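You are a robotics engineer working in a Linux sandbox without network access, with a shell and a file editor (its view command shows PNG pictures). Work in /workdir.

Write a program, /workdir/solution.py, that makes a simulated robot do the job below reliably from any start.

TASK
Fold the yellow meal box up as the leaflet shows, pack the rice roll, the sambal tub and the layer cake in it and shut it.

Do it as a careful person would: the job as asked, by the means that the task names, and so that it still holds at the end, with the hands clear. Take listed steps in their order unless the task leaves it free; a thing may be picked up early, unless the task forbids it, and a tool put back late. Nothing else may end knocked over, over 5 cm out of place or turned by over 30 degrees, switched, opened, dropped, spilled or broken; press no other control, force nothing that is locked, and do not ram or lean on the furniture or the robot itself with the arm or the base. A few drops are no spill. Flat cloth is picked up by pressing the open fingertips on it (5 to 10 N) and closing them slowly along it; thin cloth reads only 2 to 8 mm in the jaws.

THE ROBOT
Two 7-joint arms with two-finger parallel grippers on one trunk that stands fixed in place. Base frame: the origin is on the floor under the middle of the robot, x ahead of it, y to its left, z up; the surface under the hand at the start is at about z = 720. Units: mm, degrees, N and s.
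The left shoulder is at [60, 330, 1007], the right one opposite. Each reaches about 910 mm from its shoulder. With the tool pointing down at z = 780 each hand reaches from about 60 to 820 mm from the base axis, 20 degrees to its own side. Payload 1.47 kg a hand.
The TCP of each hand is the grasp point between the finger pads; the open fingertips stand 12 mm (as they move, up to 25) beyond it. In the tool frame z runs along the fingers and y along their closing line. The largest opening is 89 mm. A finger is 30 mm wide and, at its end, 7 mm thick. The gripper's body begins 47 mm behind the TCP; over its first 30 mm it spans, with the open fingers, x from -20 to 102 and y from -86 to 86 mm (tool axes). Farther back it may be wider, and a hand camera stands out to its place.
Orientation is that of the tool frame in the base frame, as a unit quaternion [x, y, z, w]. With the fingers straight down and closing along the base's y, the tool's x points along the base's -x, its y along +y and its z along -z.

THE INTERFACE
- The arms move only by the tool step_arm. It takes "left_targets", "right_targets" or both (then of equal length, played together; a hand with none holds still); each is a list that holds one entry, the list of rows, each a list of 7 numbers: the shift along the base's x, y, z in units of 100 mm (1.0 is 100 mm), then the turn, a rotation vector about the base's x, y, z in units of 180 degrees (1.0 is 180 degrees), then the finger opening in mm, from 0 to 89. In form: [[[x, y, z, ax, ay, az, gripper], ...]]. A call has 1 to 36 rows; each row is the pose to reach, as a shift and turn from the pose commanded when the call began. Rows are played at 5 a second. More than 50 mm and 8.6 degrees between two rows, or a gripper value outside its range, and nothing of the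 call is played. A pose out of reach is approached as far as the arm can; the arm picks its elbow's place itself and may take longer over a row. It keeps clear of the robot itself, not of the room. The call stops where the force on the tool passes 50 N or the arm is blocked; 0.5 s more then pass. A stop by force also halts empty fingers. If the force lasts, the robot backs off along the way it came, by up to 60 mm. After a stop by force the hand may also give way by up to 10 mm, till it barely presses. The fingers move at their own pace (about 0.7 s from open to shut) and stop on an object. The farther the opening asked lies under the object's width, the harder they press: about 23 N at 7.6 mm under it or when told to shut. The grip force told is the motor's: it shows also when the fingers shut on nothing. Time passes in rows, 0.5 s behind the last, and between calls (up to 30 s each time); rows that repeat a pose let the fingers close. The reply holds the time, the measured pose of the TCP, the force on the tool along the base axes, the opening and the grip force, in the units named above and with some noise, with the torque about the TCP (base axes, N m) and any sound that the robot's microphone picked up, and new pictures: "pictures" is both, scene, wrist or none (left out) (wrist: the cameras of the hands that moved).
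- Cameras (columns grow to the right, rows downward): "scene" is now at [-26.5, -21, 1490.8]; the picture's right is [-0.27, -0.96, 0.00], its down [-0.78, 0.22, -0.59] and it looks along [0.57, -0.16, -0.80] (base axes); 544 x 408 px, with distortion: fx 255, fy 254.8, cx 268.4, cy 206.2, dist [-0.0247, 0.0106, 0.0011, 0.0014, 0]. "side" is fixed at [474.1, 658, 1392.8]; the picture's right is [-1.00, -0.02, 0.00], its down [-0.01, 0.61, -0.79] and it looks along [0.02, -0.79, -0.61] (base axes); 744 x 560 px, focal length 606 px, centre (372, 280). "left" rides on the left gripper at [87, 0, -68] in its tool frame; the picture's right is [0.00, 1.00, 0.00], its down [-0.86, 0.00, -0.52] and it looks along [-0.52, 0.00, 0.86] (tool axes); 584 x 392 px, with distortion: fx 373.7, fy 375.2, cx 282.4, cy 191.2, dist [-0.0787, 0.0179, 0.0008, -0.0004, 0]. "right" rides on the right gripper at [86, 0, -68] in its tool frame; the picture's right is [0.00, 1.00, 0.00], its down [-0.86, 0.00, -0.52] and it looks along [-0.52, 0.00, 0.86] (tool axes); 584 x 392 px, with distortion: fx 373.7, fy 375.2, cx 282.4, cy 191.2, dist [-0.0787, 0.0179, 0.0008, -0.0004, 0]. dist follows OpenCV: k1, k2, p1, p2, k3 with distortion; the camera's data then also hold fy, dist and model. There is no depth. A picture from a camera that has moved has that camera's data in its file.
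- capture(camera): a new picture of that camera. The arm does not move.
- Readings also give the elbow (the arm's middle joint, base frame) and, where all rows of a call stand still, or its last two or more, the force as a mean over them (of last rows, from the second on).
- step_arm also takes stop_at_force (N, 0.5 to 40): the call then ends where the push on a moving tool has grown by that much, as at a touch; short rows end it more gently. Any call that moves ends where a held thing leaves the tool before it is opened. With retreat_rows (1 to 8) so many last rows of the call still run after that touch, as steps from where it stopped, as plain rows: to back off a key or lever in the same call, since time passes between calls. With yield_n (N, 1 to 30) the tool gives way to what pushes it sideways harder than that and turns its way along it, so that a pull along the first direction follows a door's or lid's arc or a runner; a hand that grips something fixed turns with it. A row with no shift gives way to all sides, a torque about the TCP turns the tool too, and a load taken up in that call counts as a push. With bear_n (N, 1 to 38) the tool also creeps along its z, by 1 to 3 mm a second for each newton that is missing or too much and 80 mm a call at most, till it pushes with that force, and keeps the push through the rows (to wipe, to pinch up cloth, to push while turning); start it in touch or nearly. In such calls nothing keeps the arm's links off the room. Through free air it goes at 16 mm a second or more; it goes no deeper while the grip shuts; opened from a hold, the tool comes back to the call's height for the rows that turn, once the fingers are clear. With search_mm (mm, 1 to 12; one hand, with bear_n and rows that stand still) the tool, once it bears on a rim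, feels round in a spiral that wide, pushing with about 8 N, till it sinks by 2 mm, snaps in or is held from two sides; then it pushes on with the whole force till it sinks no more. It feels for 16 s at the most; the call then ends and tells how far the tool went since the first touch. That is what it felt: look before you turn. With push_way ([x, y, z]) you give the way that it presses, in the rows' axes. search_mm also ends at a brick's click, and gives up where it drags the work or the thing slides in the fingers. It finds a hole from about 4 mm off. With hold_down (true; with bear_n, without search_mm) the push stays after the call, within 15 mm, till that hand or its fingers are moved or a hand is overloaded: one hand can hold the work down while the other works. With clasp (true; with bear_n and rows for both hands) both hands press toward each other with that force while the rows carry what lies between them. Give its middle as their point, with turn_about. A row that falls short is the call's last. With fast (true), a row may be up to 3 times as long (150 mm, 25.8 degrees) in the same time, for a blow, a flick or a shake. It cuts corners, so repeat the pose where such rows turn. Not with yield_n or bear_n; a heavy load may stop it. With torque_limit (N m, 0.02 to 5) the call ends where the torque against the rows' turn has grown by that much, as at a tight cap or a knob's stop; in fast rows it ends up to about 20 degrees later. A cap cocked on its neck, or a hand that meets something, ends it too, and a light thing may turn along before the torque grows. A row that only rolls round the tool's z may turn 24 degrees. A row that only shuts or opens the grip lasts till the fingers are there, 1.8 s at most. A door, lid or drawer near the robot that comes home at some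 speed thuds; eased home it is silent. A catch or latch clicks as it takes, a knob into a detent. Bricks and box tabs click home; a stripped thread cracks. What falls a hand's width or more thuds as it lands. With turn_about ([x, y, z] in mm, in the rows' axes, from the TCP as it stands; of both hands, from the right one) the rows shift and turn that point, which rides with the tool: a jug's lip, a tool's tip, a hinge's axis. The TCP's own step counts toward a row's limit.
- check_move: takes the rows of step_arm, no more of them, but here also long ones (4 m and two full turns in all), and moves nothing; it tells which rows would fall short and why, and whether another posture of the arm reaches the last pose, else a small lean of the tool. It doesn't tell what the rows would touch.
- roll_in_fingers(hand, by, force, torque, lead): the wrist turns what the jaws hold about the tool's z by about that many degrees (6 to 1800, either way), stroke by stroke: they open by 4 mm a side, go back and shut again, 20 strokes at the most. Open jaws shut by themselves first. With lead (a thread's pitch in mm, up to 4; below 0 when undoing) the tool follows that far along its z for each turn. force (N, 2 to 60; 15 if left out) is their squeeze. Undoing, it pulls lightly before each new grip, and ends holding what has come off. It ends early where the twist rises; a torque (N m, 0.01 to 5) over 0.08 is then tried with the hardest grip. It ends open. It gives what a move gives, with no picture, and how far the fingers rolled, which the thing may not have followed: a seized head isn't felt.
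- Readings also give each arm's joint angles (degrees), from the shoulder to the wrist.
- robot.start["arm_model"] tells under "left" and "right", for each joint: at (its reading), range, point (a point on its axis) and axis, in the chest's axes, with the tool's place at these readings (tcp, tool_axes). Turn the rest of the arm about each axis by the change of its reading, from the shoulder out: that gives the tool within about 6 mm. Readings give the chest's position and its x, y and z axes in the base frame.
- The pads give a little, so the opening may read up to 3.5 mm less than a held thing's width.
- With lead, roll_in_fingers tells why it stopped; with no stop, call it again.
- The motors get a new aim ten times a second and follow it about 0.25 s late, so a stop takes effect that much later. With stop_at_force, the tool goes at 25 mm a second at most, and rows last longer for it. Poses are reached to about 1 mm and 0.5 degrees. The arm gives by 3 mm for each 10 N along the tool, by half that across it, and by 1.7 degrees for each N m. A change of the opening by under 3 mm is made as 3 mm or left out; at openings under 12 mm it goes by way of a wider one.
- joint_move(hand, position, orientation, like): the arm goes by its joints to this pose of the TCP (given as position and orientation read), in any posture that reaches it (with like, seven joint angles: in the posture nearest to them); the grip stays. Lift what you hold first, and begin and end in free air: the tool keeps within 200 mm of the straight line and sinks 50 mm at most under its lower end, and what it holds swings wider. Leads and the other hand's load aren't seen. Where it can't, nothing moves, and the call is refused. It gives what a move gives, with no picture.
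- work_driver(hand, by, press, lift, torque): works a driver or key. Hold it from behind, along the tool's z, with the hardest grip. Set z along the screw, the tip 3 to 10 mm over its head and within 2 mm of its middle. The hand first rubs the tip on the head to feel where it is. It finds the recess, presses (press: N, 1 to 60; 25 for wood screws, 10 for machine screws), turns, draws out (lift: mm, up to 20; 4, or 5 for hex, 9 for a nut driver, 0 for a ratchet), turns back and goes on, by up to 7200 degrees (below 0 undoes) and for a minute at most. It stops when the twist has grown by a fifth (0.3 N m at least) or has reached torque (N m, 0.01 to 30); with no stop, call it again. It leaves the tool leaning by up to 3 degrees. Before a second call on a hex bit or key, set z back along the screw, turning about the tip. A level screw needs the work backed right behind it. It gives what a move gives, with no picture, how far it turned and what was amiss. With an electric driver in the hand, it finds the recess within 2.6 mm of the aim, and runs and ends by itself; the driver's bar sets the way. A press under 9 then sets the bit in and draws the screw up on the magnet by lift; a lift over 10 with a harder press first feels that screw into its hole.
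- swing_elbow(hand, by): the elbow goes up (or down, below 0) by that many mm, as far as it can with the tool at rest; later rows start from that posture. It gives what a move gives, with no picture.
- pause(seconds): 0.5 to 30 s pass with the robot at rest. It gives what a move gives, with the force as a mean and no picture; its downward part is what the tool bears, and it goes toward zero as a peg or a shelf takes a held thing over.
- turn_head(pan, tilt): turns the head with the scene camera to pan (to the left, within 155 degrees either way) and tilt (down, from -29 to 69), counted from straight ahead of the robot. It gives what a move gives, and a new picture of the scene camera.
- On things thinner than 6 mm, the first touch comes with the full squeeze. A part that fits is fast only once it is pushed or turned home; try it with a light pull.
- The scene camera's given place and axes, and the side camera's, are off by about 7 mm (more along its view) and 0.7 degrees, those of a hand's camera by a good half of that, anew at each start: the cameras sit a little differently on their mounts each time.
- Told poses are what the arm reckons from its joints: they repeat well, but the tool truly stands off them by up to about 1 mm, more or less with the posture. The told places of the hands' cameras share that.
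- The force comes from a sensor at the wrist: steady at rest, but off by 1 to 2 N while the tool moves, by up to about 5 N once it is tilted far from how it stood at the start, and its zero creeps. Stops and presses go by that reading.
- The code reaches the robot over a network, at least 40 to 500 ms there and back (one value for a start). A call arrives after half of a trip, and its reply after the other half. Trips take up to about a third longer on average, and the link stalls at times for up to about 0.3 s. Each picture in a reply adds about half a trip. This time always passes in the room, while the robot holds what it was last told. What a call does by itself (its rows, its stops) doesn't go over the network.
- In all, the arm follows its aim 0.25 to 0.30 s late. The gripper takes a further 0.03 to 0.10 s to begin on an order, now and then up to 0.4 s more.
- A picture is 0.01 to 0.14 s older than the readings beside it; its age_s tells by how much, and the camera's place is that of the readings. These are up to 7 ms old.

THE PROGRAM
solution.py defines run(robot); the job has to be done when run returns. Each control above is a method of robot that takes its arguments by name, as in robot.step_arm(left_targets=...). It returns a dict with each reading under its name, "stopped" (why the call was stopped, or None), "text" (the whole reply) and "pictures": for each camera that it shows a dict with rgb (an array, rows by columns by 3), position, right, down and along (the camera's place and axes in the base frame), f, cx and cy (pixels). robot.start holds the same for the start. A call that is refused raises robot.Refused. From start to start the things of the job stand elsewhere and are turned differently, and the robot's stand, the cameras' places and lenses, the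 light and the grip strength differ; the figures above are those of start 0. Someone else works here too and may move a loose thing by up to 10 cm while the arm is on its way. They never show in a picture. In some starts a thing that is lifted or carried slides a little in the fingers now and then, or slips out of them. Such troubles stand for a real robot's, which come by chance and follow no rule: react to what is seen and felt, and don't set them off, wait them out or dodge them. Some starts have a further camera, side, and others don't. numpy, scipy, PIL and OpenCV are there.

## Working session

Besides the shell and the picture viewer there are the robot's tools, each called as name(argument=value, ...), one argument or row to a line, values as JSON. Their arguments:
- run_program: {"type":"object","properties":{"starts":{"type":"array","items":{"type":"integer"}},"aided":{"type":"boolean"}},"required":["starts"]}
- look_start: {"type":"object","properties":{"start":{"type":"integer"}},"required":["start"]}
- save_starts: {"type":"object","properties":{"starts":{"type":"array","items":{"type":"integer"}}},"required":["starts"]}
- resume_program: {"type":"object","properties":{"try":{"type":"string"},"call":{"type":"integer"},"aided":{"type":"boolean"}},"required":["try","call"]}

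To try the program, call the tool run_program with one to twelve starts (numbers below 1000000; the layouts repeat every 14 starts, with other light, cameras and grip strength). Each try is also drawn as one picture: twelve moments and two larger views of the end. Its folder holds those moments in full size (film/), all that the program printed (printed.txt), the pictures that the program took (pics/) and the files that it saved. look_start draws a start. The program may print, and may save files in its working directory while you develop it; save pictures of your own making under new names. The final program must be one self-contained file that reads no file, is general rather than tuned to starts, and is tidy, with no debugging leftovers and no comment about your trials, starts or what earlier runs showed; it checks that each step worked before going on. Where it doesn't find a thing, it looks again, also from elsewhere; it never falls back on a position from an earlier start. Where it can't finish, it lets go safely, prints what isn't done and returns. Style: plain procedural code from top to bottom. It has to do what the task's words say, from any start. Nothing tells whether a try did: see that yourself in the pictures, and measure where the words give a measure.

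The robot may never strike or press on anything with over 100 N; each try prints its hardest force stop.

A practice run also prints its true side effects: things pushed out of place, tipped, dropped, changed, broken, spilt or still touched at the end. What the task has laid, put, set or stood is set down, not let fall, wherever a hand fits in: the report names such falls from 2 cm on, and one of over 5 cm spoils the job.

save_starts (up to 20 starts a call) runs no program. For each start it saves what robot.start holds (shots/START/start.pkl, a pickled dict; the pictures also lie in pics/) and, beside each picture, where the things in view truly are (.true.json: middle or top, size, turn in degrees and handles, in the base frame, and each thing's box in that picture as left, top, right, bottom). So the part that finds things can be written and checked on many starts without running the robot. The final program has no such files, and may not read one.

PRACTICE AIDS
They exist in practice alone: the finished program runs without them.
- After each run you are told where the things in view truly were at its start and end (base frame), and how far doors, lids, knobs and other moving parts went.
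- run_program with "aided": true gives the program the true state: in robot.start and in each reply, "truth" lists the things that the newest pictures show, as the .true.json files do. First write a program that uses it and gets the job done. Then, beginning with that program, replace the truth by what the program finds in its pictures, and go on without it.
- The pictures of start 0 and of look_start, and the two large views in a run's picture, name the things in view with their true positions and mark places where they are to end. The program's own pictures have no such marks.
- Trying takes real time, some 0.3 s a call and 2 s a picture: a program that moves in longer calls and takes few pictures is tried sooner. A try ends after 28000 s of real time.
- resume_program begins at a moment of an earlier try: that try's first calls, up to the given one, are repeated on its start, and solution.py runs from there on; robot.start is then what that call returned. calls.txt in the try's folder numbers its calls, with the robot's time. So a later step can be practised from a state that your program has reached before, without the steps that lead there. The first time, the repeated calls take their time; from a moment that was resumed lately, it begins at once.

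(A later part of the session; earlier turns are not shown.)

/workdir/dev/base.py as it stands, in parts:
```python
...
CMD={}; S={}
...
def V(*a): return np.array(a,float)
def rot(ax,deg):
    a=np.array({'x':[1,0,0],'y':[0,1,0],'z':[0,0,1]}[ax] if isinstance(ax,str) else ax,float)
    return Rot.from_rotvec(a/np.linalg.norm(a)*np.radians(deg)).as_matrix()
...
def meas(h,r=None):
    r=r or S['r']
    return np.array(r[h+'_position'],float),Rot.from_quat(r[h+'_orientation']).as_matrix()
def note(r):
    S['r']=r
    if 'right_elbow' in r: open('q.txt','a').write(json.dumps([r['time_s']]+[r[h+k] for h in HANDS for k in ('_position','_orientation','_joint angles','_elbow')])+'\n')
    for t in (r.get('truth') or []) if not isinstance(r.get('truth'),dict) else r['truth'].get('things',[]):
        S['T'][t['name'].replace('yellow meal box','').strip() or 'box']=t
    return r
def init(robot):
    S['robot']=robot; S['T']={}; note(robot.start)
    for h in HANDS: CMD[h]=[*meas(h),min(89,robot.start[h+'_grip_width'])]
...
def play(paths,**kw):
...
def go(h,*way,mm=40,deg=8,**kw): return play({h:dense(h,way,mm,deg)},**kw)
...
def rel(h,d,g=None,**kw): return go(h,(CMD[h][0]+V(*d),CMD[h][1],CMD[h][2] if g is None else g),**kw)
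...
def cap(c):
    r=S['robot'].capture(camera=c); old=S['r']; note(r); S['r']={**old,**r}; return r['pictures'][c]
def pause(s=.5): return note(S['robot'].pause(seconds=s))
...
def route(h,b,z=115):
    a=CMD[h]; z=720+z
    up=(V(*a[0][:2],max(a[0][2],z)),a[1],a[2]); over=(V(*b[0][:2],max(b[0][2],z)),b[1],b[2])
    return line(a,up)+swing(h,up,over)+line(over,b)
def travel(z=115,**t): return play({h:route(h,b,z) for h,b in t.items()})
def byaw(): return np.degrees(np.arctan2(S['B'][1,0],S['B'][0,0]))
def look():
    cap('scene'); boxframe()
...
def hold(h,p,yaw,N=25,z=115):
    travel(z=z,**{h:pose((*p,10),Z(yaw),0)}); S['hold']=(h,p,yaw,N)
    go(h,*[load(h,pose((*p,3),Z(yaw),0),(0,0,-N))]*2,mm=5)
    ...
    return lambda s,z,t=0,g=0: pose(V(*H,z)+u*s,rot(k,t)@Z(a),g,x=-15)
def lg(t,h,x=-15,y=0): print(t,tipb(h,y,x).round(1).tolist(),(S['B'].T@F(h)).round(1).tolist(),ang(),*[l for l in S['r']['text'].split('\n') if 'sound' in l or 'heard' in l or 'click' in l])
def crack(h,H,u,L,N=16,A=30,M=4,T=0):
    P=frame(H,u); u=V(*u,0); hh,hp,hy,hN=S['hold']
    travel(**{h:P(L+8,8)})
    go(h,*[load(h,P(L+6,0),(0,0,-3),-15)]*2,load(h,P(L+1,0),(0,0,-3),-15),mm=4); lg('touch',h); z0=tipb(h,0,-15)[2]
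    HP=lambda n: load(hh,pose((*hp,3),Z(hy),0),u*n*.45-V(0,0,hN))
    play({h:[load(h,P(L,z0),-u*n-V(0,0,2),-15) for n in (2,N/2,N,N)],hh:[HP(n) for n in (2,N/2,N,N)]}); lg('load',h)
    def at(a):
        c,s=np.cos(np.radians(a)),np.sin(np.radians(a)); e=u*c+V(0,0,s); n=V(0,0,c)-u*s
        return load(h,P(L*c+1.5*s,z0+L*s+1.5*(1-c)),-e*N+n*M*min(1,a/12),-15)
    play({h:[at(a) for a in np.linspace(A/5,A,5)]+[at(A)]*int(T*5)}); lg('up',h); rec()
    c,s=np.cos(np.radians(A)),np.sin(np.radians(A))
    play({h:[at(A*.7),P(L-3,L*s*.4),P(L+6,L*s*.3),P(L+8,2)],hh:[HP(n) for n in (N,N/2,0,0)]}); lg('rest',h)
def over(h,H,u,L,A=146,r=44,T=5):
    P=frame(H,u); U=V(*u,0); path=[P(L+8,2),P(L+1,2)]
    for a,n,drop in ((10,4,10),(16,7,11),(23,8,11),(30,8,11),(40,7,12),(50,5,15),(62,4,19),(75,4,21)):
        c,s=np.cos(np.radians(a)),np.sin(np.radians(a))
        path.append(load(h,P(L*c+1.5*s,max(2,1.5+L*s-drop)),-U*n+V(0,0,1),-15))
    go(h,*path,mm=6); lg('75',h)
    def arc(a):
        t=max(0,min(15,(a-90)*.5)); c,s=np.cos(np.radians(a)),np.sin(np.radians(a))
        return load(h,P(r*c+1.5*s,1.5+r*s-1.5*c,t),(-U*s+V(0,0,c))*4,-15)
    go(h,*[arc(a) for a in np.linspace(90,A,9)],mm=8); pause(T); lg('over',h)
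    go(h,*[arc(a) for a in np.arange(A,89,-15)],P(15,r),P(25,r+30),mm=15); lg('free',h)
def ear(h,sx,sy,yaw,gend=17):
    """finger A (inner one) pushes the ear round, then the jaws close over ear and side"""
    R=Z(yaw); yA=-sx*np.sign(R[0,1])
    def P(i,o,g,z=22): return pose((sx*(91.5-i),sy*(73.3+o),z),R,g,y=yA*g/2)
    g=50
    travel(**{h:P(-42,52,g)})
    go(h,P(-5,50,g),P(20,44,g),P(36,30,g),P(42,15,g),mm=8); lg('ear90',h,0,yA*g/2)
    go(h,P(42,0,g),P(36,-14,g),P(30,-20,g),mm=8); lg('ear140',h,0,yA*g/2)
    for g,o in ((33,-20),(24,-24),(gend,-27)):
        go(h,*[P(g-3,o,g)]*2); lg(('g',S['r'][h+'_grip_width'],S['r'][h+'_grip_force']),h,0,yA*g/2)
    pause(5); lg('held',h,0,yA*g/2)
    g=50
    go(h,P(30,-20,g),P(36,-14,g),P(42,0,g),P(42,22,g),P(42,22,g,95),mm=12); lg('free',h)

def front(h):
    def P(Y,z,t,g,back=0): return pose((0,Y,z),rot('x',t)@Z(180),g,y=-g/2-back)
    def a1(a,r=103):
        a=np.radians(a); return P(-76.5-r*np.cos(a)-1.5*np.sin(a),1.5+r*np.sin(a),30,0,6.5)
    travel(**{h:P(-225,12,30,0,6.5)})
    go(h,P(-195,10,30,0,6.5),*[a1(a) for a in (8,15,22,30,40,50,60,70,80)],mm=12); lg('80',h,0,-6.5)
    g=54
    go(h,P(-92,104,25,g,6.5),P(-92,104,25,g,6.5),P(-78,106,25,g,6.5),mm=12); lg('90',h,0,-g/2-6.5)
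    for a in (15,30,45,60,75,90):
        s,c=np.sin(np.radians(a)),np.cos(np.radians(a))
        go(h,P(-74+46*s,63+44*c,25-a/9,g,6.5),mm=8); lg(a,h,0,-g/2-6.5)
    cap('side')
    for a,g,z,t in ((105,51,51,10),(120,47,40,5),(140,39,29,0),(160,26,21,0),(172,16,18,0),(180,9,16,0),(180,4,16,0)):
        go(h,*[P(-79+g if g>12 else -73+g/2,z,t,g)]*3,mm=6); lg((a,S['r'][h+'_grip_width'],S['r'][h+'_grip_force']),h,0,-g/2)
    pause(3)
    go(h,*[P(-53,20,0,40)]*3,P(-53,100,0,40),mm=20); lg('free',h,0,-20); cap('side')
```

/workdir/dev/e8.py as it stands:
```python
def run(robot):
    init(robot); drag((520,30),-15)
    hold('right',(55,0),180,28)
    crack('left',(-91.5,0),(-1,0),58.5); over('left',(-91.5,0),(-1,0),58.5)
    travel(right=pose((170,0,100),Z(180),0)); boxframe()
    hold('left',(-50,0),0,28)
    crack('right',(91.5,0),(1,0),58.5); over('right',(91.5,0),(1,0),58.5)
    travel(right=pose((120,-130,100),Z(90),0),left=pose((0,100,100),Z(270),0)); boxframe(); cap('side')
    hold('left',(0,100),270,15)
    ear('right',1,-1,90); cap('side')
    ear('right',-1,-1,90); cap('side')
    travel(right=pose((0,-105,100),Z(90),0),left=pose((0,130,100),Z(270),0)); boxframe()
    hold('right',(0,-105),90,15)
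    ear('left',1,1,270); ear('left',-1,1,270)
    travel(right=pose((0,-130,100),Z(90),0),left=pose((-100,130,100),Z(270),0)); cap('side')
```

```bash
cd /workdir
python3 - <<'E'
s=open('dev/base.py').read()
s=s.replace("def travel(z=115,**t): return play({h:route(h,b,z) for h,b in t.items()})","""def upright(h):
    q=S['r'][h+'_joint angles']
    if abs(q[2])>15 and abs(q[1])>15:
        note(S['robot'].swing_elbow(hand=h,by=150)); print('  elbow',h,q,S['r'][h+'_joint angles'])
def travel(z=115,**t):
    play({h:route(h,b,z) for h,b in t.items()})
    for h in t: upright(h)""")
open('dev/base.py','w').write(s)
s=open('dev/e8.py').read()
s=s.replace("init(robot); drag","init(robot); upright('left'); upright('right'); drag").replace("; cap('side')","")
s+="""    look()
    hold('left',(0,55),270,22)
    crack('right',(0,-76.5),(0,-1),122.5,N=8,A=35,M=2.3,T=2)
    front('right')
"""
open('dev/e8.py','w').write(s)
s=open('dev/base.py').read()
import re
s=s.replace("; lg('ear90',h,0,yA*g/2)","").replace("; lg('ear140',h,0,yA*g/2)","").replace("; lg(('g',S['r'][h+'_grip_width'],S['r'][h+'_grip_force']),h,0,yA*g/2)","").replace("; lg('held',h,0,yA*g/2)","").replace("P(42,22,g,95),mm=12); lg('free',h)","P(42,22,g,95),mm=12)")
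open('dev/base.py','w').write(s)
E
cat dev/base.py dev/e8.py > solution.py
```

```text
(no output)
```

run_program(
  starts=[3],
  aided=true,
)

```text
start 3: the program ran to its end; ended at 253 s after 107 calls; force stops 0; side effects: meal box is still touched; picture: runs/031_start3/film.png
truly, at the start (base frame, mm): yellow meal box middle [544.0, -16.0, 721.0], turned 5.0 degrees; rice roll middle [539.0, -304.0, 738.0], turned 25.0 degrees; yellow meal box inside top [544.0, -14.0, 723.0], turned 5.0 degrees; sambal tub middle [571.0, -372.0, 738.0], turned 25.0 degrees; layer cake middle [603.0, -440.0, 738.0], turned 25.0 degrees; yellow meal box left side middle [424.0, -26.0, 721.0], turned to -0.0 degrees (shut 90.0, open 0.0); yellow meal box back wall middle [535.0, 89.0, 721.0], turned to -0.0 degrees (shut 90.0, open 0.0); yellow meal box front wall middle [553.0, -122.0, 721.0], turned to -0.0 degrees (shut 90.0, open 0.0); yellow meal box left back ear middle [416.0, 76.0, 721.0], turned to 0.0 degrees (shut 90.0, open 0.0); yellow meal box left front ear middle [433.0, -129.0, 721.0], turned to -0.0 degrees (shut 90.0, open 0.0); yellow meal box wall top middle [556.0, -154.0, 721.0], turned to -0.0 degrees (shut 90.0, open 0.0); yellow meal box right side middle [665.0, -6.0, 721.0], turned to -0.0 degrees (shut 90.0, open 0.0); yellow meal box inner wall middle [559.0, -186.0, 721.0], turned to -0.0 degrees (shut 90.0, open 0.0); yellow meal box right back ear middle [656.0, 96.0, 721.0], turned to 0.0 degrees (shut 90.0, open 0.0); yellow meal box right front ear middle [673.0, -108.0, 721.0], turned to -0.0 degrees (shut 90.0, open 0.0); yellow meal box lid middle [527.0, 189.0, 721.0], turned to 0.0 degrees (shut 90.0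, open 0.0)
truly, at the end (base frame, mm): yellow meal box middle [522.0, 22.0, 721.0], turned -14.0 degrees; rice roll middle [539.0, -304.0, 738.0], turned 25.0 degrees; yellow meal box inside top [522.0, 24.0, 723.0], turned -14.0 degrees; sambal tub middle [571.0, -372.0, 738.0], turned 25.0 degrees; layer cake middle [603.0, -440.0, 738.0], turned 25.0 degrees; yellow meal box back wall middle [547.0, 125.0, 721.0], turned to 0.0 degrees (shut 90.0, open 0.0); yellow meal box inner wall middle [501.0, -62.0, 786.0], turned to 69.8 degrees (shut 90.0, open 0.0); yellow meal box left back ear middle [475.0, 106.0, 754.0], turned to 95.7 degrees (shut 90.0, open 0.0); yellow meal box right back ear middle [602.0, 76.0, 753.0], turned to 93.7 degrees (shut 90.0, open 0.0); yellow meal box wall top middle [495.0, -87.0, 771.0], turned to 33.2 degrees (shut 90.0, open 0.0); yellow meal box front wall middle [499.0, -69.0, 745.0], turned to 52.5 degrees (shut 90.0, open 0.0); yellow meal box left front ear middle [440.0, -34.0, 754.0], turned to 88.2 degrees (shut 90.0, open 0.0); yellow meal box right front ear middle [567.0, -66.0, 753.0], turned to 88.2 degrees (shut 90.0, open 0.0); yellow meal box left side middle [430.0, 45.0, 750.0], turned to 83.6 degrees (shut 90.0, open 0.0); yellow meal box right side middle [614.0, -1.0, 751.0], turned to 84.0 degrees (shut 90.0, open 0.0); yellow meal box lid middle [571.0, 222.0, 721.0], turned to -0.0 degrees (shut 90.0, open 0.0)
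truly, parts that move: yellow meal box left side turns from 90 (shut) to 0 (open) degrees: -0 at the start, -0 to 142.3 on the way, 83.6 at the end; yellow meal box back wall turns from 90 (shut) to 0 (open) degrees: -0 at the start, -0.4 to 0.4 on the way, 0 at the end; yellow meal box front wall turns from 90 (shut) to 0 (open) degrees: -0 at the start, -0.5 to 91.9 on the way, 52.5 at the end; yellow meal box left back ear turns from 90 (shut) to 0 (open) degrees: 0 at the start, -16.6 to 162.3 on the way, 95.7 at the end; yellow meal box left front ear turns from 90 (shut) to 0 (open) degrees: -0 at the start, -16.7 to 163.4 on the way, 88.2 at the end; yellow meal box wall top turns from 90 (shut) to 0 (open) degrees: -0 at the start, -0.1 to 60.9 on the way, 33.2 at the end; yellow meal box right side turns from 90 (shut) to 0 (open) degrees: -0 at the start, -0 to 143.1 on the way, 84 at the end; yellow meal box inner wall turns from 90 (shut) to 0 (open) degrees: -0 at the start, -0 to 119 on the way, 69.8 at the end
9, -15.8, 112.9, 13.4, 36.9, 94.5]
touch [-0.5, -201.0, 0.8] [0.1, -3.0, 4.4] Ls=84 Rs=83 Lfe=96 Rfe=96 Lbe=96 Rbe=94 box=[0, 0, 1],-14,0
load [-1.5, -196.3, 1.0] [-0.7, -6.2, 2.7] Ls=84 Rs=83 Lfe=96 Rfe=96 Lbe=96 Rbe=94 box=[1, 0, 1],-14,0
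up [-1.7, -172.8, 71.2] [0.1, -3.5, 0.2] Ls=84 Rs=83 Lfe=96 Rfe=96 Lbe=96 Rbe=94 F=27 T=10 I=9 box=[1, 0, 1],-14,0
rest [-0.6, -206.5, 2.4] [0.0, -0.2, -0.3] Ls=84 Rs=83 Lfe=96 Rfe=96 Lbe=96 Rbe=94 F=10 T=1 I=1 box=[1, 0, 1],-14,0
80 [-0.8, -95.8, 102.9] [-0.1, -1.4, -0.3] Ls=84 Rs=83 Lfe=96 Rfe=96 Lbe=96 Rbe=94 F=76 T=7 I=6 box=[1, 0, 1],-14,0
90 [-1.0, -77.2, 106.3] [0.7, -1.1, -0.2] Ls=84 Rs=83 Lfe=96 Rfe=96 Lbe=96 Rbe=94 F=86 T=6 I=6 box=[1, 0, 1],-14,0
15 [-0.4, -62.1, 105.8] [0.2, -2.2, -0.5] Ls=84 Rs=83 Lfe=97 Rfe=96 Lbe=96 Rbe=94 F=91 T=10 I=8 box=[1, 0, 1],-14,0
30 [-0.2, -50.2, 102.8] [-0.2, -2.2, 2.3] Ls=83 Rs=83 Lfe=106 Rfe=105 Lbe=96 Rbe=94 F=92 T=15 I=13 box=[1, 0, 1],-14,0
45 [-0.1, -40.5, 97.0] [0.3, -1.5, 3.8] Ls=83 Rs=83 Lfe=106 Rfe=105 Lbe=96 Rbe=94 F=92 T=26 I=13 box=[1, 0, 1],-14,0
60 [0.0, -33.3, 87.7] [0.1, -1.6, 3.5] Ls=83 Rs=83 Lfe=106 Rfe=105 Lbe=96 Rbe=94 F=92 T=41 I=13 box=[1, 0, 1],-14,0
75 [-0.0, -27.9, 76.3] [0.5, -1.6, 3.3] Ls=83 Rs=83 Lfe=106 Rfe=106 Lbe=96 Rbe=94 F=92 T=58 I=13 box=[1, 0, 1],-14,0
90 [0.0, -24.6, 69.4] [-0.9, 0.1, 7.7] Ls=83 Rs=83 Lfe=106 Rfe=105 Lbe=96 Rbe=94 F=92 T=61 I=20 box=[1, 0, 1],-14,0
(105, 53.6, 2.6) [1.1, -26.9, 61.5] [-4.2, -8.9, 14.0] Ls=83 Rs=83 Lfe=105 Rfe=105 Lbe=96 Rbe=94 F=92 T=56 I=34 box=[1, 0, 1],-14,0
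  [ stopped in row 4 (right hand): the held thing left the tool; ]
(120, 51.2, 6.2) [3.3, -29.0, 51.5] [-2.9, -6.4, 18.4] Ls=84 Rs=84 Lfe=100 Rfe=100 Lbe=96 Rbe=94 F=91 T=37 I=69 box=[2, 0, 1],-14,0
(140, 39.6, 2.1) [1.1, -38.4, 30.3] [0.6, -0.4, 3.5] Ls=86 Rs=86 Lfe=92 Rfe=92 Lbe=96 Rbe=94 F=90 T=50 I=91 box=[2, 0, 1],-14,0
(160, 27.6, 2.9) [0.3, -50.6, 22.4] [0.9, 1.5, 4.9] Ls=86 Rs=86 Lfe=90 Rfe=90 Lbe=96 Rbe=94 F=89 T=53 I=102 box=[2, 0, 1],-14,0
(172, 17.9, 5.5) [-0.2, -60.9, 17.7] [0.4, 1.4, 3.4] Ls=87 Rs=87 Lfe=90 Rfe=90 Lbe=96 Rbe=94 F=90 T=58 I=111 box=[1, -1, 1],-14,0
(180, 9.2, 5.2) [-0.1, -68.4, 15.8] [0.1, -0.8, 4.4] Ls=88 Rs=88 Lfe=90 Rfe=90 Lbe=96 Rbe=94 F=90 T=61 I=119 box=[2, 0, 1],-14,0
(180, 9.2, 13.4) [-0.1, -70.9, 15.8] [-0.2, -1.0, 4.8] Ls=88 Rs=88 Lfe=90 Rfe=90 Lbe=96 Rbe=94 F=90 T=61 I=119 box=[2, 0, 1],-14,0
free [-0.4, -53.3, 97.3] [0.3, -0.3, -0.4] Ls=84 Rs=84 Lfe=88 Rfe=88 Lbe=96 Rbe=94 F=52 T=33 I=70 box=[2, -6, 1],-14,0
```

```bash
cd /workdir && grep elbow runs/031_start3/printed.txt; tail -8 runs/031_start3/calls.txt; C=510,-30,760 W=260 python3 dev/m.py last 2 1 side
python3 - <<'E'
s=open('dev/base.py').read()
s=s.replace("def note(r):\n    S['r']=r\n","def note(r):\n    S['r']=r; S['n']=S.get('n',-1)+1\n").replace("y=0): print(t,tipb","y=0): print(S['n'],t,tipb")
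open('dev/base.py','w').write(s)
E
cat > dev/e9.py <<'E'
def run(robot):
    init(robot); h='right'; S['c']=V(522,22,720); S['B']=rot('z',-13.7); CMD['right'][2]=4
    p=meas(h)[0]
    for dz in (2,4,6,8,10,13):
        go(h,*[(p-V(0,0,dz+3),CMD[h][1],4)]*3); lg(dz,h,0,0)
    print(S['r']['text'])
    rel(h,(0,0,8),40);rel(h,(0,0,0),40);rel(h,(0,0,80),40); lg('free',h,0,0)
E
cat dev/base.py dev/e9.py > solution.py
```

```text
  elbow left [23.9, 17.6, 16.7, 96.7, -5.5, 66.5, -137.9] [23.9, 17.6, 16.7, 96.7, -5.5, 66.5, -137.9]
  elbow right [-58.0, -36.5, 36.7, 126.5, 20.8, 84.4, 150.8] [-40.4, -30.8, 24.8, 127.1, 12.4, 81.4, 159.4]
  elbow right [-13.1, 32.8, 30.9, 115.9, -26.6, 38.3, 120.2] [-6.7, 30.9, 24.0, 116.4, -20.4, 36.7, 116.0]
  elbow right [3.2, 24.3, 20.4, 126.1, -15.6, 32.2, 136.8] [3.2, 24.2, 20.4, 126.1, -15.6, 32.1, 136.9]
  elbow right [9.4, 50.3, 31.9, 86.8, -31.0, 52.0, 65.6] [21.5, 46.0, 15.5, 88.0, -14.9, 48.2, 56.7]
  elbow left [15.9, 28.4, 19.2, 119.6, -16.1, 34.8, -147.9] [15.9, 28.3, 19.2, 119.7, -16.1, 34.7, -147.9]
  elbow left [38.5, 20.7, -16.9, 112.4, 8.1, 48.1, 92.8] [38.5, 20.7, -16.9, 112.4, 8.1, 48.1, 92.7]
  elbow left [36.2, 19.8, -17.8, 113.8, 8.0, 47.7, 89.6] [36.2, 19.9, -17.8, 113.7, 8.0, 47.7, 89.7]
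  elbow left [42.9, 32.0, -15.8, 112.7, 13.5, 37.0, 94.5] [42.9, 31.9, -15.8, 112.9, 13.4, 36.9, 94.5]
100 241.0 s step_arm
101 242.6 s step_arm
102 244.0 s step_arm
103 245.5 s step_arm
104 247.0 s step_arm
105 250.7 s pause
106 252.9 s step_arm
107 253.2 s capture
runs/031_start3 2
```

resume_program(
  try="031_start3",
  call=105,
  aided=true,
)

```text
start 3: the program ran to its end; ended at 265 s after 9 calls; force stops 0; side effects: meal box is still touched; meal box back is still touched; picture: runs/032_start3/film.png
truly, at the start (base frame, mm): yellow meal box middle [544.0, -16.0, 721.0], turned 5.0 degrees; rice roll middle [539.0, -304.0, 738.0], turned 25.0 degrees; yellow meal box inside top [544.0, -14.0, 723.0], turned 5.0 degrees; sambal tub middle [571.0, -372.0, 738.0], turned 25.0 degrees; layer cake middle [603.0, -440.0, 738.0], turned 25.0 degrees; yellow meal box left side middle [424.0, -26.0, 721.0], turned to -0.0 degrees (shut 90.0, open 0.0); yellow meal box back wall middle [535.0, 89.0, 721.0], turned to -0.0 degrees (shut 90.0, open 0.0); yellow meal box front wall middle [553.0, -122.0, 721.0], turned to -0.0 degrees (shut 90.0, open 0.0); yellow meal box left back ear middle [416.0, 76.0, 721.0], turned to 0.0 degrees (shut 90.0, open 0.0); yellow meal box left front ear middle [433.0, -129.0, 721.0], turned to -0.0 degrees (shut 90.0, open 0.0); yellow meal box wall top middle [556.0, -154.0, 721.0], turned to -0.0 degrees (shut 90.0, open 0.0); yellow meal box right side middle [665.0, -6.0, 721.0], turned to -0.0 degrees (shut 90.0, open 0.0); yellow meal box inner wall middle [559.0, -186.0, 721.0], turned to -0.0 degrees (shut 90.0, open 0.0); yellow meal box right back ear middle [656.0, 96.0, 721.0],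 turned to 0.0 degrees (shut 90.0, open 0.0); yellow meal box right front ear middle [673.0, -108.0, 721.0], turned to -0.0 degrees (shut 90.0, open 0.0); yellow meal box lid middle [527.0, 189.0, 721.0], turned to 0.0 degrees (shut 90.0, open 0.0)
truly, at the end (base frame, mm): yellow meal box middle [521.0, 19.0, 721.0], turned -14.0 degrees; rice roll middle [539.0, -304.0, 738.0], turned 25.0 degrees; yellow meal box inside top [521.0, 21.0, 723.0], turned -14.0 degrees; sambal tub middle [571.0, -372.0, 738.0], turned 25.0 degrees; layer cake middle [603.0, -440.0, 738.0], turned 25.0 degrees; yellow meal box back wall middle [547.0, 121.0, 721.0], turned to 0.0 degrees (shut 90.0, open 0.0); yellow meal box inner wall middle [500.0, -64.0, 785.0], turned to 70.9 degrees (shut 90.0, open 0.0); yellow meal box left back ear middle [475.0, 103.0, 754.0], turned to 95.6 degrees (shut 90.0, open 0.0); yellow meal box right back ear middle [602.0, 72.0, 753.0], turned to 93.5 degrees (shut 90.0, open 0.0); yellow meal box wall top middle [494.0, -90.0, 771.0], turned to 33.8 degrees (shut 90.0, open 0.0); yellow meal box front wall middle [498.0, -73.0, 745.0], turned to 52.5 degrees (shut 90.0, open 0.0); yellow meal box left front ear middle [439.0, -37.0, 754.0], turned to 88.6 degrees (shut 90.0, open 0.0); yellow meal box right front ear middle [566.0, -69.0, 753.0], turned to 88.6 degrees (shut 90.0, open 0.0); yellow meal box left side middle [429.0, 42.0, 750.0], turned to 83.6 degrees (shut 90.0, open 0.0); yellow meal box right side middle [613.0, -4.0, 751.0], turned to 84.0 degrees (shut 90.0, open 0.0); yellow meal box lid middle [571.0, 219.0, 721.0], turned to 0.0 degrees (shut 90.0, open 0.0)
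truly, parts that move: yellow meal box left side turns from 90 (shut) to 0 (open) degrees: -0 at the start, -0 to 142.3 on the way, 83.6 at the end; yellow meal box back wall turns from 90 (shut) to 0 (open) degrees: -0 at the start, -0.4 to 0.4 on the way, 0 at the end; yellow meal box front wall turns from 90 (shut) to 0 (open) degrees: -0 at the start, -0.5 to 91.9 on the way, 52.5 at the end; yellow meal box left back ear turns from 90 (shut) to 0 (open) degrees: 0 at the start, -16.6 to 162.3 on the way, 95.6 at the end; yellow meal box left front ear turns from 90 (shut) to 0 (open) degrees: -0 at the start, -16.7 to 163.4 on the way, 88.6 at the end; yellow meal box wall top turns from 90 (shut) to 0 (open) degrees: -0 at the start, -0.1 to 61 on the way, 33.8 at the end; yellow meal box right side turns from 90 (shut) to 0 (open) degrees: -0 at the start, -0 to 143.1 on the way, 84 at the end; yellow meal box inner wall turns from 90 (shut) to 0 (open) degrees: -0 at the start, -0 to 119 on the way, 70.9 at the end
1 2 [-3.0, -67.4, 15.5] [-3.5, -4.7, 14.5] Ls=88 Rs=88 Lfe=90 Rfe=90 Lbe=96 Rbe=94 F=90 T=61 I=119 box=[0, 5, 1],-14,0
2 4 [-2.3, -67.2, 12.7] [-1.4, -3.7, 12.5] Ls=88 Rs=88 Lfe=90 Rfe=90 Lbe=96 Rbe=94 F=90 T=61 I=119 box=[0, 5, 1],-14,0
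3 6 [-2.0, -67.2, 10.7] [-1.3, -3.8, 12.6] Ls=88 Rs=88 Lfe=90 Rfe=90 Lbe=96 Rbe=94 F=90 T=61 I=119 box=[0, 5, 1],-14,0
4 8 [-1.9, -67.2, 8.7] [-1.2, -4.0, 12.7] Ls=88 Rs=88 Lfe=90 Rfe=90 Lbe=96 Rbe=94 F=90 T=61 I=119 box=[0, 5, 1],-14,0
5 10 [-1.6, -67.1, 6.6] [-1.4, -4.0, 12.8] Ls=88 Rs=88 Lfe=90 Rfe=90 Lbe=96 Rbe=94 F=90 T=61 I=119 box=[0, 5, 1],-14,0
6 13 [-1.2, -67.3, 4.0] [-0.3, -3.8, 12.7] Ls=88 Rs=88 Lfe=90 Rfe=90 Lbe=96 Rbe=94 F=90 T=61 I=119 box=[0, 5, 1],-14,0
time_s: 259.9
left_position: [534.6, 82.2, 747.5]
left_orientation: [0.789, 0.614, -0.017, 0.008]
left_ft_force: [0.3, -1.2, 3.1]
left_mean force: [0.31, -1.3, 3.15]
left_torque: [0.05, 0.06, -0.01]
left_grip_width: 0.0
left_grip_force: 13.5
left_joint angles: [40.1, 32.6, -13.7, 112.6, 16.1, 36.7, 91.3]
left_elbow: [221.8, 210.0, 1226.0]
right_position: [504.7, -43.0, 748.8]
right_orientation: [0.992, -0.123, 0.004, 0.002]
right_ft_force: [-1.2, -3.6, 12.7]
right_mean force: [-1.34, -3.69, 13.05]
right_torque: [-0.05, 0.04, 0.04]
right_grip_width: 9.2
right_grip_force: 10.7
right_joint angles: [45.4, 31.3, -12.7, 114.5, 10.6, 35.1, 39.9]
right_elbow: [206.0, -198.9, 1231.1]
right joints allow a turn about the tool's z of: [160.0, -260.0]
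chest position: [-0.3, -0.1, 1007.0]
chest axes: [[1.0, 0.0, 0.0003], [0.0, 1.0, 0.0001], [-0.0003, -0.0001, 1.0]]
head pan, tilt: [-10.7, 53.6]
9 free [-3.2, -66.1, 85.9] [0.2, -0.4, -0.1] Ls=84 Rs=84 Lfe=89 Rfe=89 Lbe=96 Rbe=94 F=52 T=34 I=71 box=[0, -3, 1],-14,0
```

```bash
cd /workdir
python3 - <<'E'
s=open('dev/base.py').read()
s=s.replace("def over(h,H,u,L,A=146,r=44,T=5):","def over(h,H,u,L,A=153,r=46,T=8):")
s=s.replace("(-U*s+V(0,0,c))*4,-15)","(-U*s+V(0,0,c))*np.interp(a,[135,150],[4,9]),-15)")
s=s.replace("def ear(h,sx,sy,yaw,gend=17):","def ear(h,sx,sy,yaw,gend=21):").replace("((33,-20),(24,-24),(gend,-27))","((33,-20),(gend,-25))")
s=s.replace("travel(**{h:P(-42,52,g)})","travel(**{h:P(-44,52,g)})")
s=s.replace("    cap('side')\n    for a,g,z,t in","    pause(4); lg('set',h,0,-g/2-6.5); cap('side')\n    for a,g,z,t in").replace("(180,9,16,0),(180,4,16,0))","(180,12,16,0))")
s=s.replace("    pause(3)\n    go(h,*[P(-53,20,0,40)]*3","    pause(3); lg('held',h,0,-6)\n    go(h,*[P(-53,20,0,40)]*3")
s=s.replace("; print('  elbow',h,q,S['r'][h+'_joint angles'])","").replace("; lg('touch',h)","").replace("; lg('load',h)","").replace("; lg('75',h)","")
open('dev/base.py','w').write(s)
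s=open('dev/e8.py').read().replace('122.5','120')
open('dev/e8.py','w').write(s)
E
cat dev/base.py dev/e8.py > solution.py
```

```text
(no output)
```

run_program(
  starts=[3],
  aided=true,
)

```text
start 3: the program ran to its end; ended at 258 s after 101 calls; force stops 0; side effects: meal box is still touched; picture: runs/033_start3/film.png
truly, at the start (base frame, mm): yellow meal box middle [544.0, -16.0, 721.0], turned 5.0 degrees; rice roll middle [539.0, -304.0, 738.0], turned 25.0 degrees; yellow meal box inside top [544.0, -14.0, 723.0], turned 5.0 degrees; sambal tub middle [571.0, -372.0, 738.0], turned 25.0 degrees; layer cake middle [603.0, -440.0, 738.0], turned 25.0 degrees; yellow meal box left side middle [424.0, -26.0, 721.0], turned to -0.0 degrees (shut 90.0, open 0.0); yellow meal box back wall middle [535.0, 89.0, 721.0], turned to -0.0 degrees (shut 90.0, open 0.0); yellow meal box front wall middle [553.0, -122.0, 721.0], turned to -0.0 degrees (shut 90.0, open 0.0); yellow meal box left back ear middle [416.0, 76.0, 721.0], turned to 0.0 degrees (shut 90.0, open 0.0); yellow meal box left front ear middle [433.0, -129.0, 721.0], turned to -0.0 degrees (shut 90.0, open 0.0); yellow meal box wall top middle [556.0, -154.0, 721.0], turned to -0.0 degrees (shut 90.0, open 0.0); yellow meal box right side middle [665.0, -6.0, 721.0], turned to -0.0 degrees (shut 90.0, open 0.0); yellow meal box inner wall middle [559.0, -186.0, 721.0], turned to -0.0 degrees (shut 90.0, open 0.0); yellow meal box right back ear middle [656.0, 96.0, 721.0], turned to 0.0 degrees (shut 90.0, open 0.0); yellow meal box right front ear middle [673.0, -108.0, 721.0], turned to -0.0 degrees (shut 90.0, open 0.0); yellow meal box lid middle [527.0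, 189.0, 721.0], turned to 0.0 degrees (shut 90.0, open 0.0)
truly, at the end (base frame, mm): yellow meal box middle [522.0, 28.0, 721.0], turned -14.0 degrees; rice roll middle [539.0, -304.0, 738.0], turned 25.0 degrees; yellow meal box inside top [523.0, 30.0, 723.0], turned -14.0 degrees; sambal tub middle [571.0, -372.0, 738.0], turned 25.0 degrees; layer cake middle [603.0, -440.0, 738.0], turned 25.0 degrees; yellow meal box inner wall middle [501.0, -57.0, 790.0], turned to 37.0 degrees (shut 90.0, open 0.0); yellow meal box back wall middle [549.0, 130.0, 721.0], turned to 0.0 degrees (shut 90.0, open 0.0); yellow meal box left back ear middle [480.0, 113.0, 750.0], turned to 92.7 degrees (shut 90.0, open 0.0); yellow meal box wall top middle [495.0, -80.0, 770.0], turned to 56.0 degrees (shut 90.0, open 0.0); yellow meal box front wall middle [499.0, -64.0, 744.0], turned to 51.5 degrees (shut 90.0, open 0.0); yellow meal box right back ear middle [635.0, 105.0, 750.0], turned to 1.1 degrees (shut 90.0, open 0.0); yellow meal box left side middle [434.0, 51.0, 751.0], turned to 90.1 degrees (shut 90.0, open 0.0); yellow meal box right side middle [610.0, 5.0, 751.0], turned to 91.3 degrees (shut 90.0, open 0.0); yellow meal box left front ear middle [444.0, -28.0, 750.0], turned to 89.0 degrees (shut 90.0, open 0.0); yellow meal box right front ear middle [564.0, -59.0, 750.0], turned to 89.6 degrees (shut 90.0, open 0.0); yellow meal box lid middle [574.0, 228.0, 722.0], turned to -0.0 degrees (shut 90.0, open 0.0)
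truly, parts that move: yellow meal box left side turns from 90 (shut) to 0 (open) degrees: -0 at the start, -0 to 151.4 on the way, 90.1 at the end; yellow meal box back wall turns from 90 (shut) to 0 (open) degrees: -0 at the start, -0.8 to 0.3 on the way, 0 at the end; yellow meal box front wall turns from 90 (shut) to 0 (open) degrees: -0 at the start, -1.3 to 90.5 on the way, 51.5 at the end; yellow meal box left back ear turns from 90 (shut) to 0 (open) degrees: 0 at the start, -46.3 to 157.5 on the way, 92.7 at the end; yellow meal box left front ear turns from 90 (shut) to 0 (open) degrees: -0 at the start, -46.4 to 158.3 on the way, 89 at the end; yellow meal box wall top turns from 90 (shut) to 0 (open) degrees: -0 at the start, -0.1 to 97.3 on the way, 56 at the end; yellow meal box right side turns from 90 (shut) to 0 (open) degrees: -0 at the start, -0 to 156.8 on the way, 91.3 at the end; yellow meal box inner wall turns from 90 (shut) to 0 (open) degrees: -0 at the start, -0 to 66.5 on the way, 37 at the end
5.8, 1.8, 5.4] Ls=89 Rs=157 Lfe=-24 Rfe=-64 Lbe=-24 Rbe=-64 box=[0, 0, 1],-14,0
35 free [116.6, 0.4, 75.2] [0.0, -0.2, 0.0] Ls=89 Rs=92 Lfe=-24 Rfe=-34 Lbe=-24 Rbe=-34 box=[0, 0, 1],-14,0
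80 up [-0.9, -172.3, 69.3] [1.4, -3.9, 0.7] Ls=86 Rs=92 Lfe=93 Rfe=92 Lbe=93 Rbe=1 F=24 T=13 I=12 box=[1, 0, 1],-14,0
81 rest [0.4, -204.7, 2.4] [0.2, -0.3, 0.1] Ls=86 Rs=92 Lfe=93 Rfe=92 Lbe=93 Rbe=1 F=9 T=1 I=1 box=[1, 0, 1],-14,0
83 80 [0.2, -95.9, 103.2] [0.1, -1.2, -0.1] Ls=86 Rs=92 Lfe=93 Rfe=92 Lbe=93 Rbe=1 F=76 T=7 I=6 box=[1, 0, 1],-14,0
84 90 [0.2, -78.3, 106.1] [0.2, -1.3, -0.5] Ls=86 Rs=92 Lfe=93 Rfe=92 Lbe=93 Rbe=1 F=86 T=6 I=6 box=[1, 0, 1],-14,0
85 15 [0.1, -62.5, 105.5] [-0.1, -2.3, -0.5] Ls=86 Rs=92 Lfe=93 Rfe=92 Lbe=93 Rbe=1 F=90 T=10 I=8 box=[1, 0, 1],-14,0
86 30 [-0.0, -51.3, 103.1] [-0.5, -2.5, 1.8] Ls=86 Rs=92 Lfe=93 Rfe=92 Lbe=93 Rbe=1 F=90 T=16 I=13 box=[1, 0, 1],-14,0
87 45 [0.3, -40.8, 97.6] [0.5, -1.8, 3.8] Ls=86 Rs=92 Lfe=93 Rfe=92 Lbe=93 Rbe=1 F=90 T=26 I=13 box=[1, 0, 1],-14,0
88 60 [0.3, -33.1, 87.9] [0.4, -0.8, 3.9] Ls=86 Rs=92 Lfe=93 Rfe=92 Lbe=93 Rbe=1 F=90 T=42 I=13 box=[1, 0, 1],-14,0
89 75 [0.4, -28.8, 76.8] [0.2, -1.6, 3.1] Ls=86 Rs=92 Lfe=93 Rfe=92 Lbe=93 Rbe=1 F=90 T=59 I=13 box=[1, 0, 1],-14,0
90 90 [0.3, -26.0, 67.5] [-0.5, -0.8, 4.4] Ls=87 Rs=92 Lfe=94 Rfe=92 Lbe=93 Rbe=1 F=90 T=69 I=17 box=[1, 0, 1],-14,0
91 set [0.4, -26.2, 65.9] [0.4, -1.0, 3.4] Ls=87 Rs=92 Lfe=93 Rfe=92 Lbe=93 Rbe=1 F=90 T=72 I=17 box=[1, 0, 1],-14,0
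93 (105, 52.4, 1.0) [1.6, -28.7, 57.3] [-2.2, -8.2, 9.6] Ls=87 Rs=92 Lfe=93 Rfe=92 Lbe=93 Rbe=1 F=89 T=75 I=22 box=[1, 0, 1],-14,0
94 (120, 47.2, 0.0) [3.7, -34.6, 48.3] [-1.3, -13.1, 12.1] Ls=90 Rs=91 Lfe=94 Rfe=92 Lbe=93 Rbe=1 F=90 T=91 I=19 box=[1, 0, 1],-14,0
95 (140, 38.4, 0.0) [4.3, -42.2, 36.7] [-0.4, -11.4, 11.8] Ls=90 Rs=91 Lfe=90 Rfe=91 Lbe=93 Rbe=1 F=88 T=97 I=35 box=[1, 0, 1],-14,0
96 (160, 27.2, 2.5) [1.3, -50.6, 24.8] [1.9, -0.1, 4.3] Ls=90 Rs=91 Lfe=90 Rfe=90 Lbe=93 Rbe=1 F=89 T=97 I=56 box=[1, 0, 1],-14,0
97 (172, 22.0, 11.6) [1.1, -57.9, 23.0] [0.8, 2.2, 5.9] Ls=90 Rs=91 Lfe=90 Rfe=90 Lbe=93 Rbe=1 F=89 T=96 I=64 box=[1, 0, 1],-14,0
98 (180, 22.0, 18.7) [1.2, -60.1, 23.0] [-0.0, 3.4, 8.6] Ls=90 Rs=91 Lfe=90 Rfe=90 Lbe=93 Rbe=1 F=89 T=96 I=65 box=[1, 0, 1],-14,0
99 held [1.2, -60.2, 23.0] [-0.2, 2.9, 8.7] Ls=90 Rs=91 Lfe=90 Rfe=90 Lbe=93 Rbe=1 F=89 T=95 I=66 box=[1, 0, 1],-14,0
100 free [-0.7, -53.1, 100.3] [0.3, -0.2, -0.2] Ls=90 Rs=91 Lfe=89 Rfe=90 Lbe=93 Rbe=1 F=52 T=56 I=37 box=[1, 0, 1],-14,0
```

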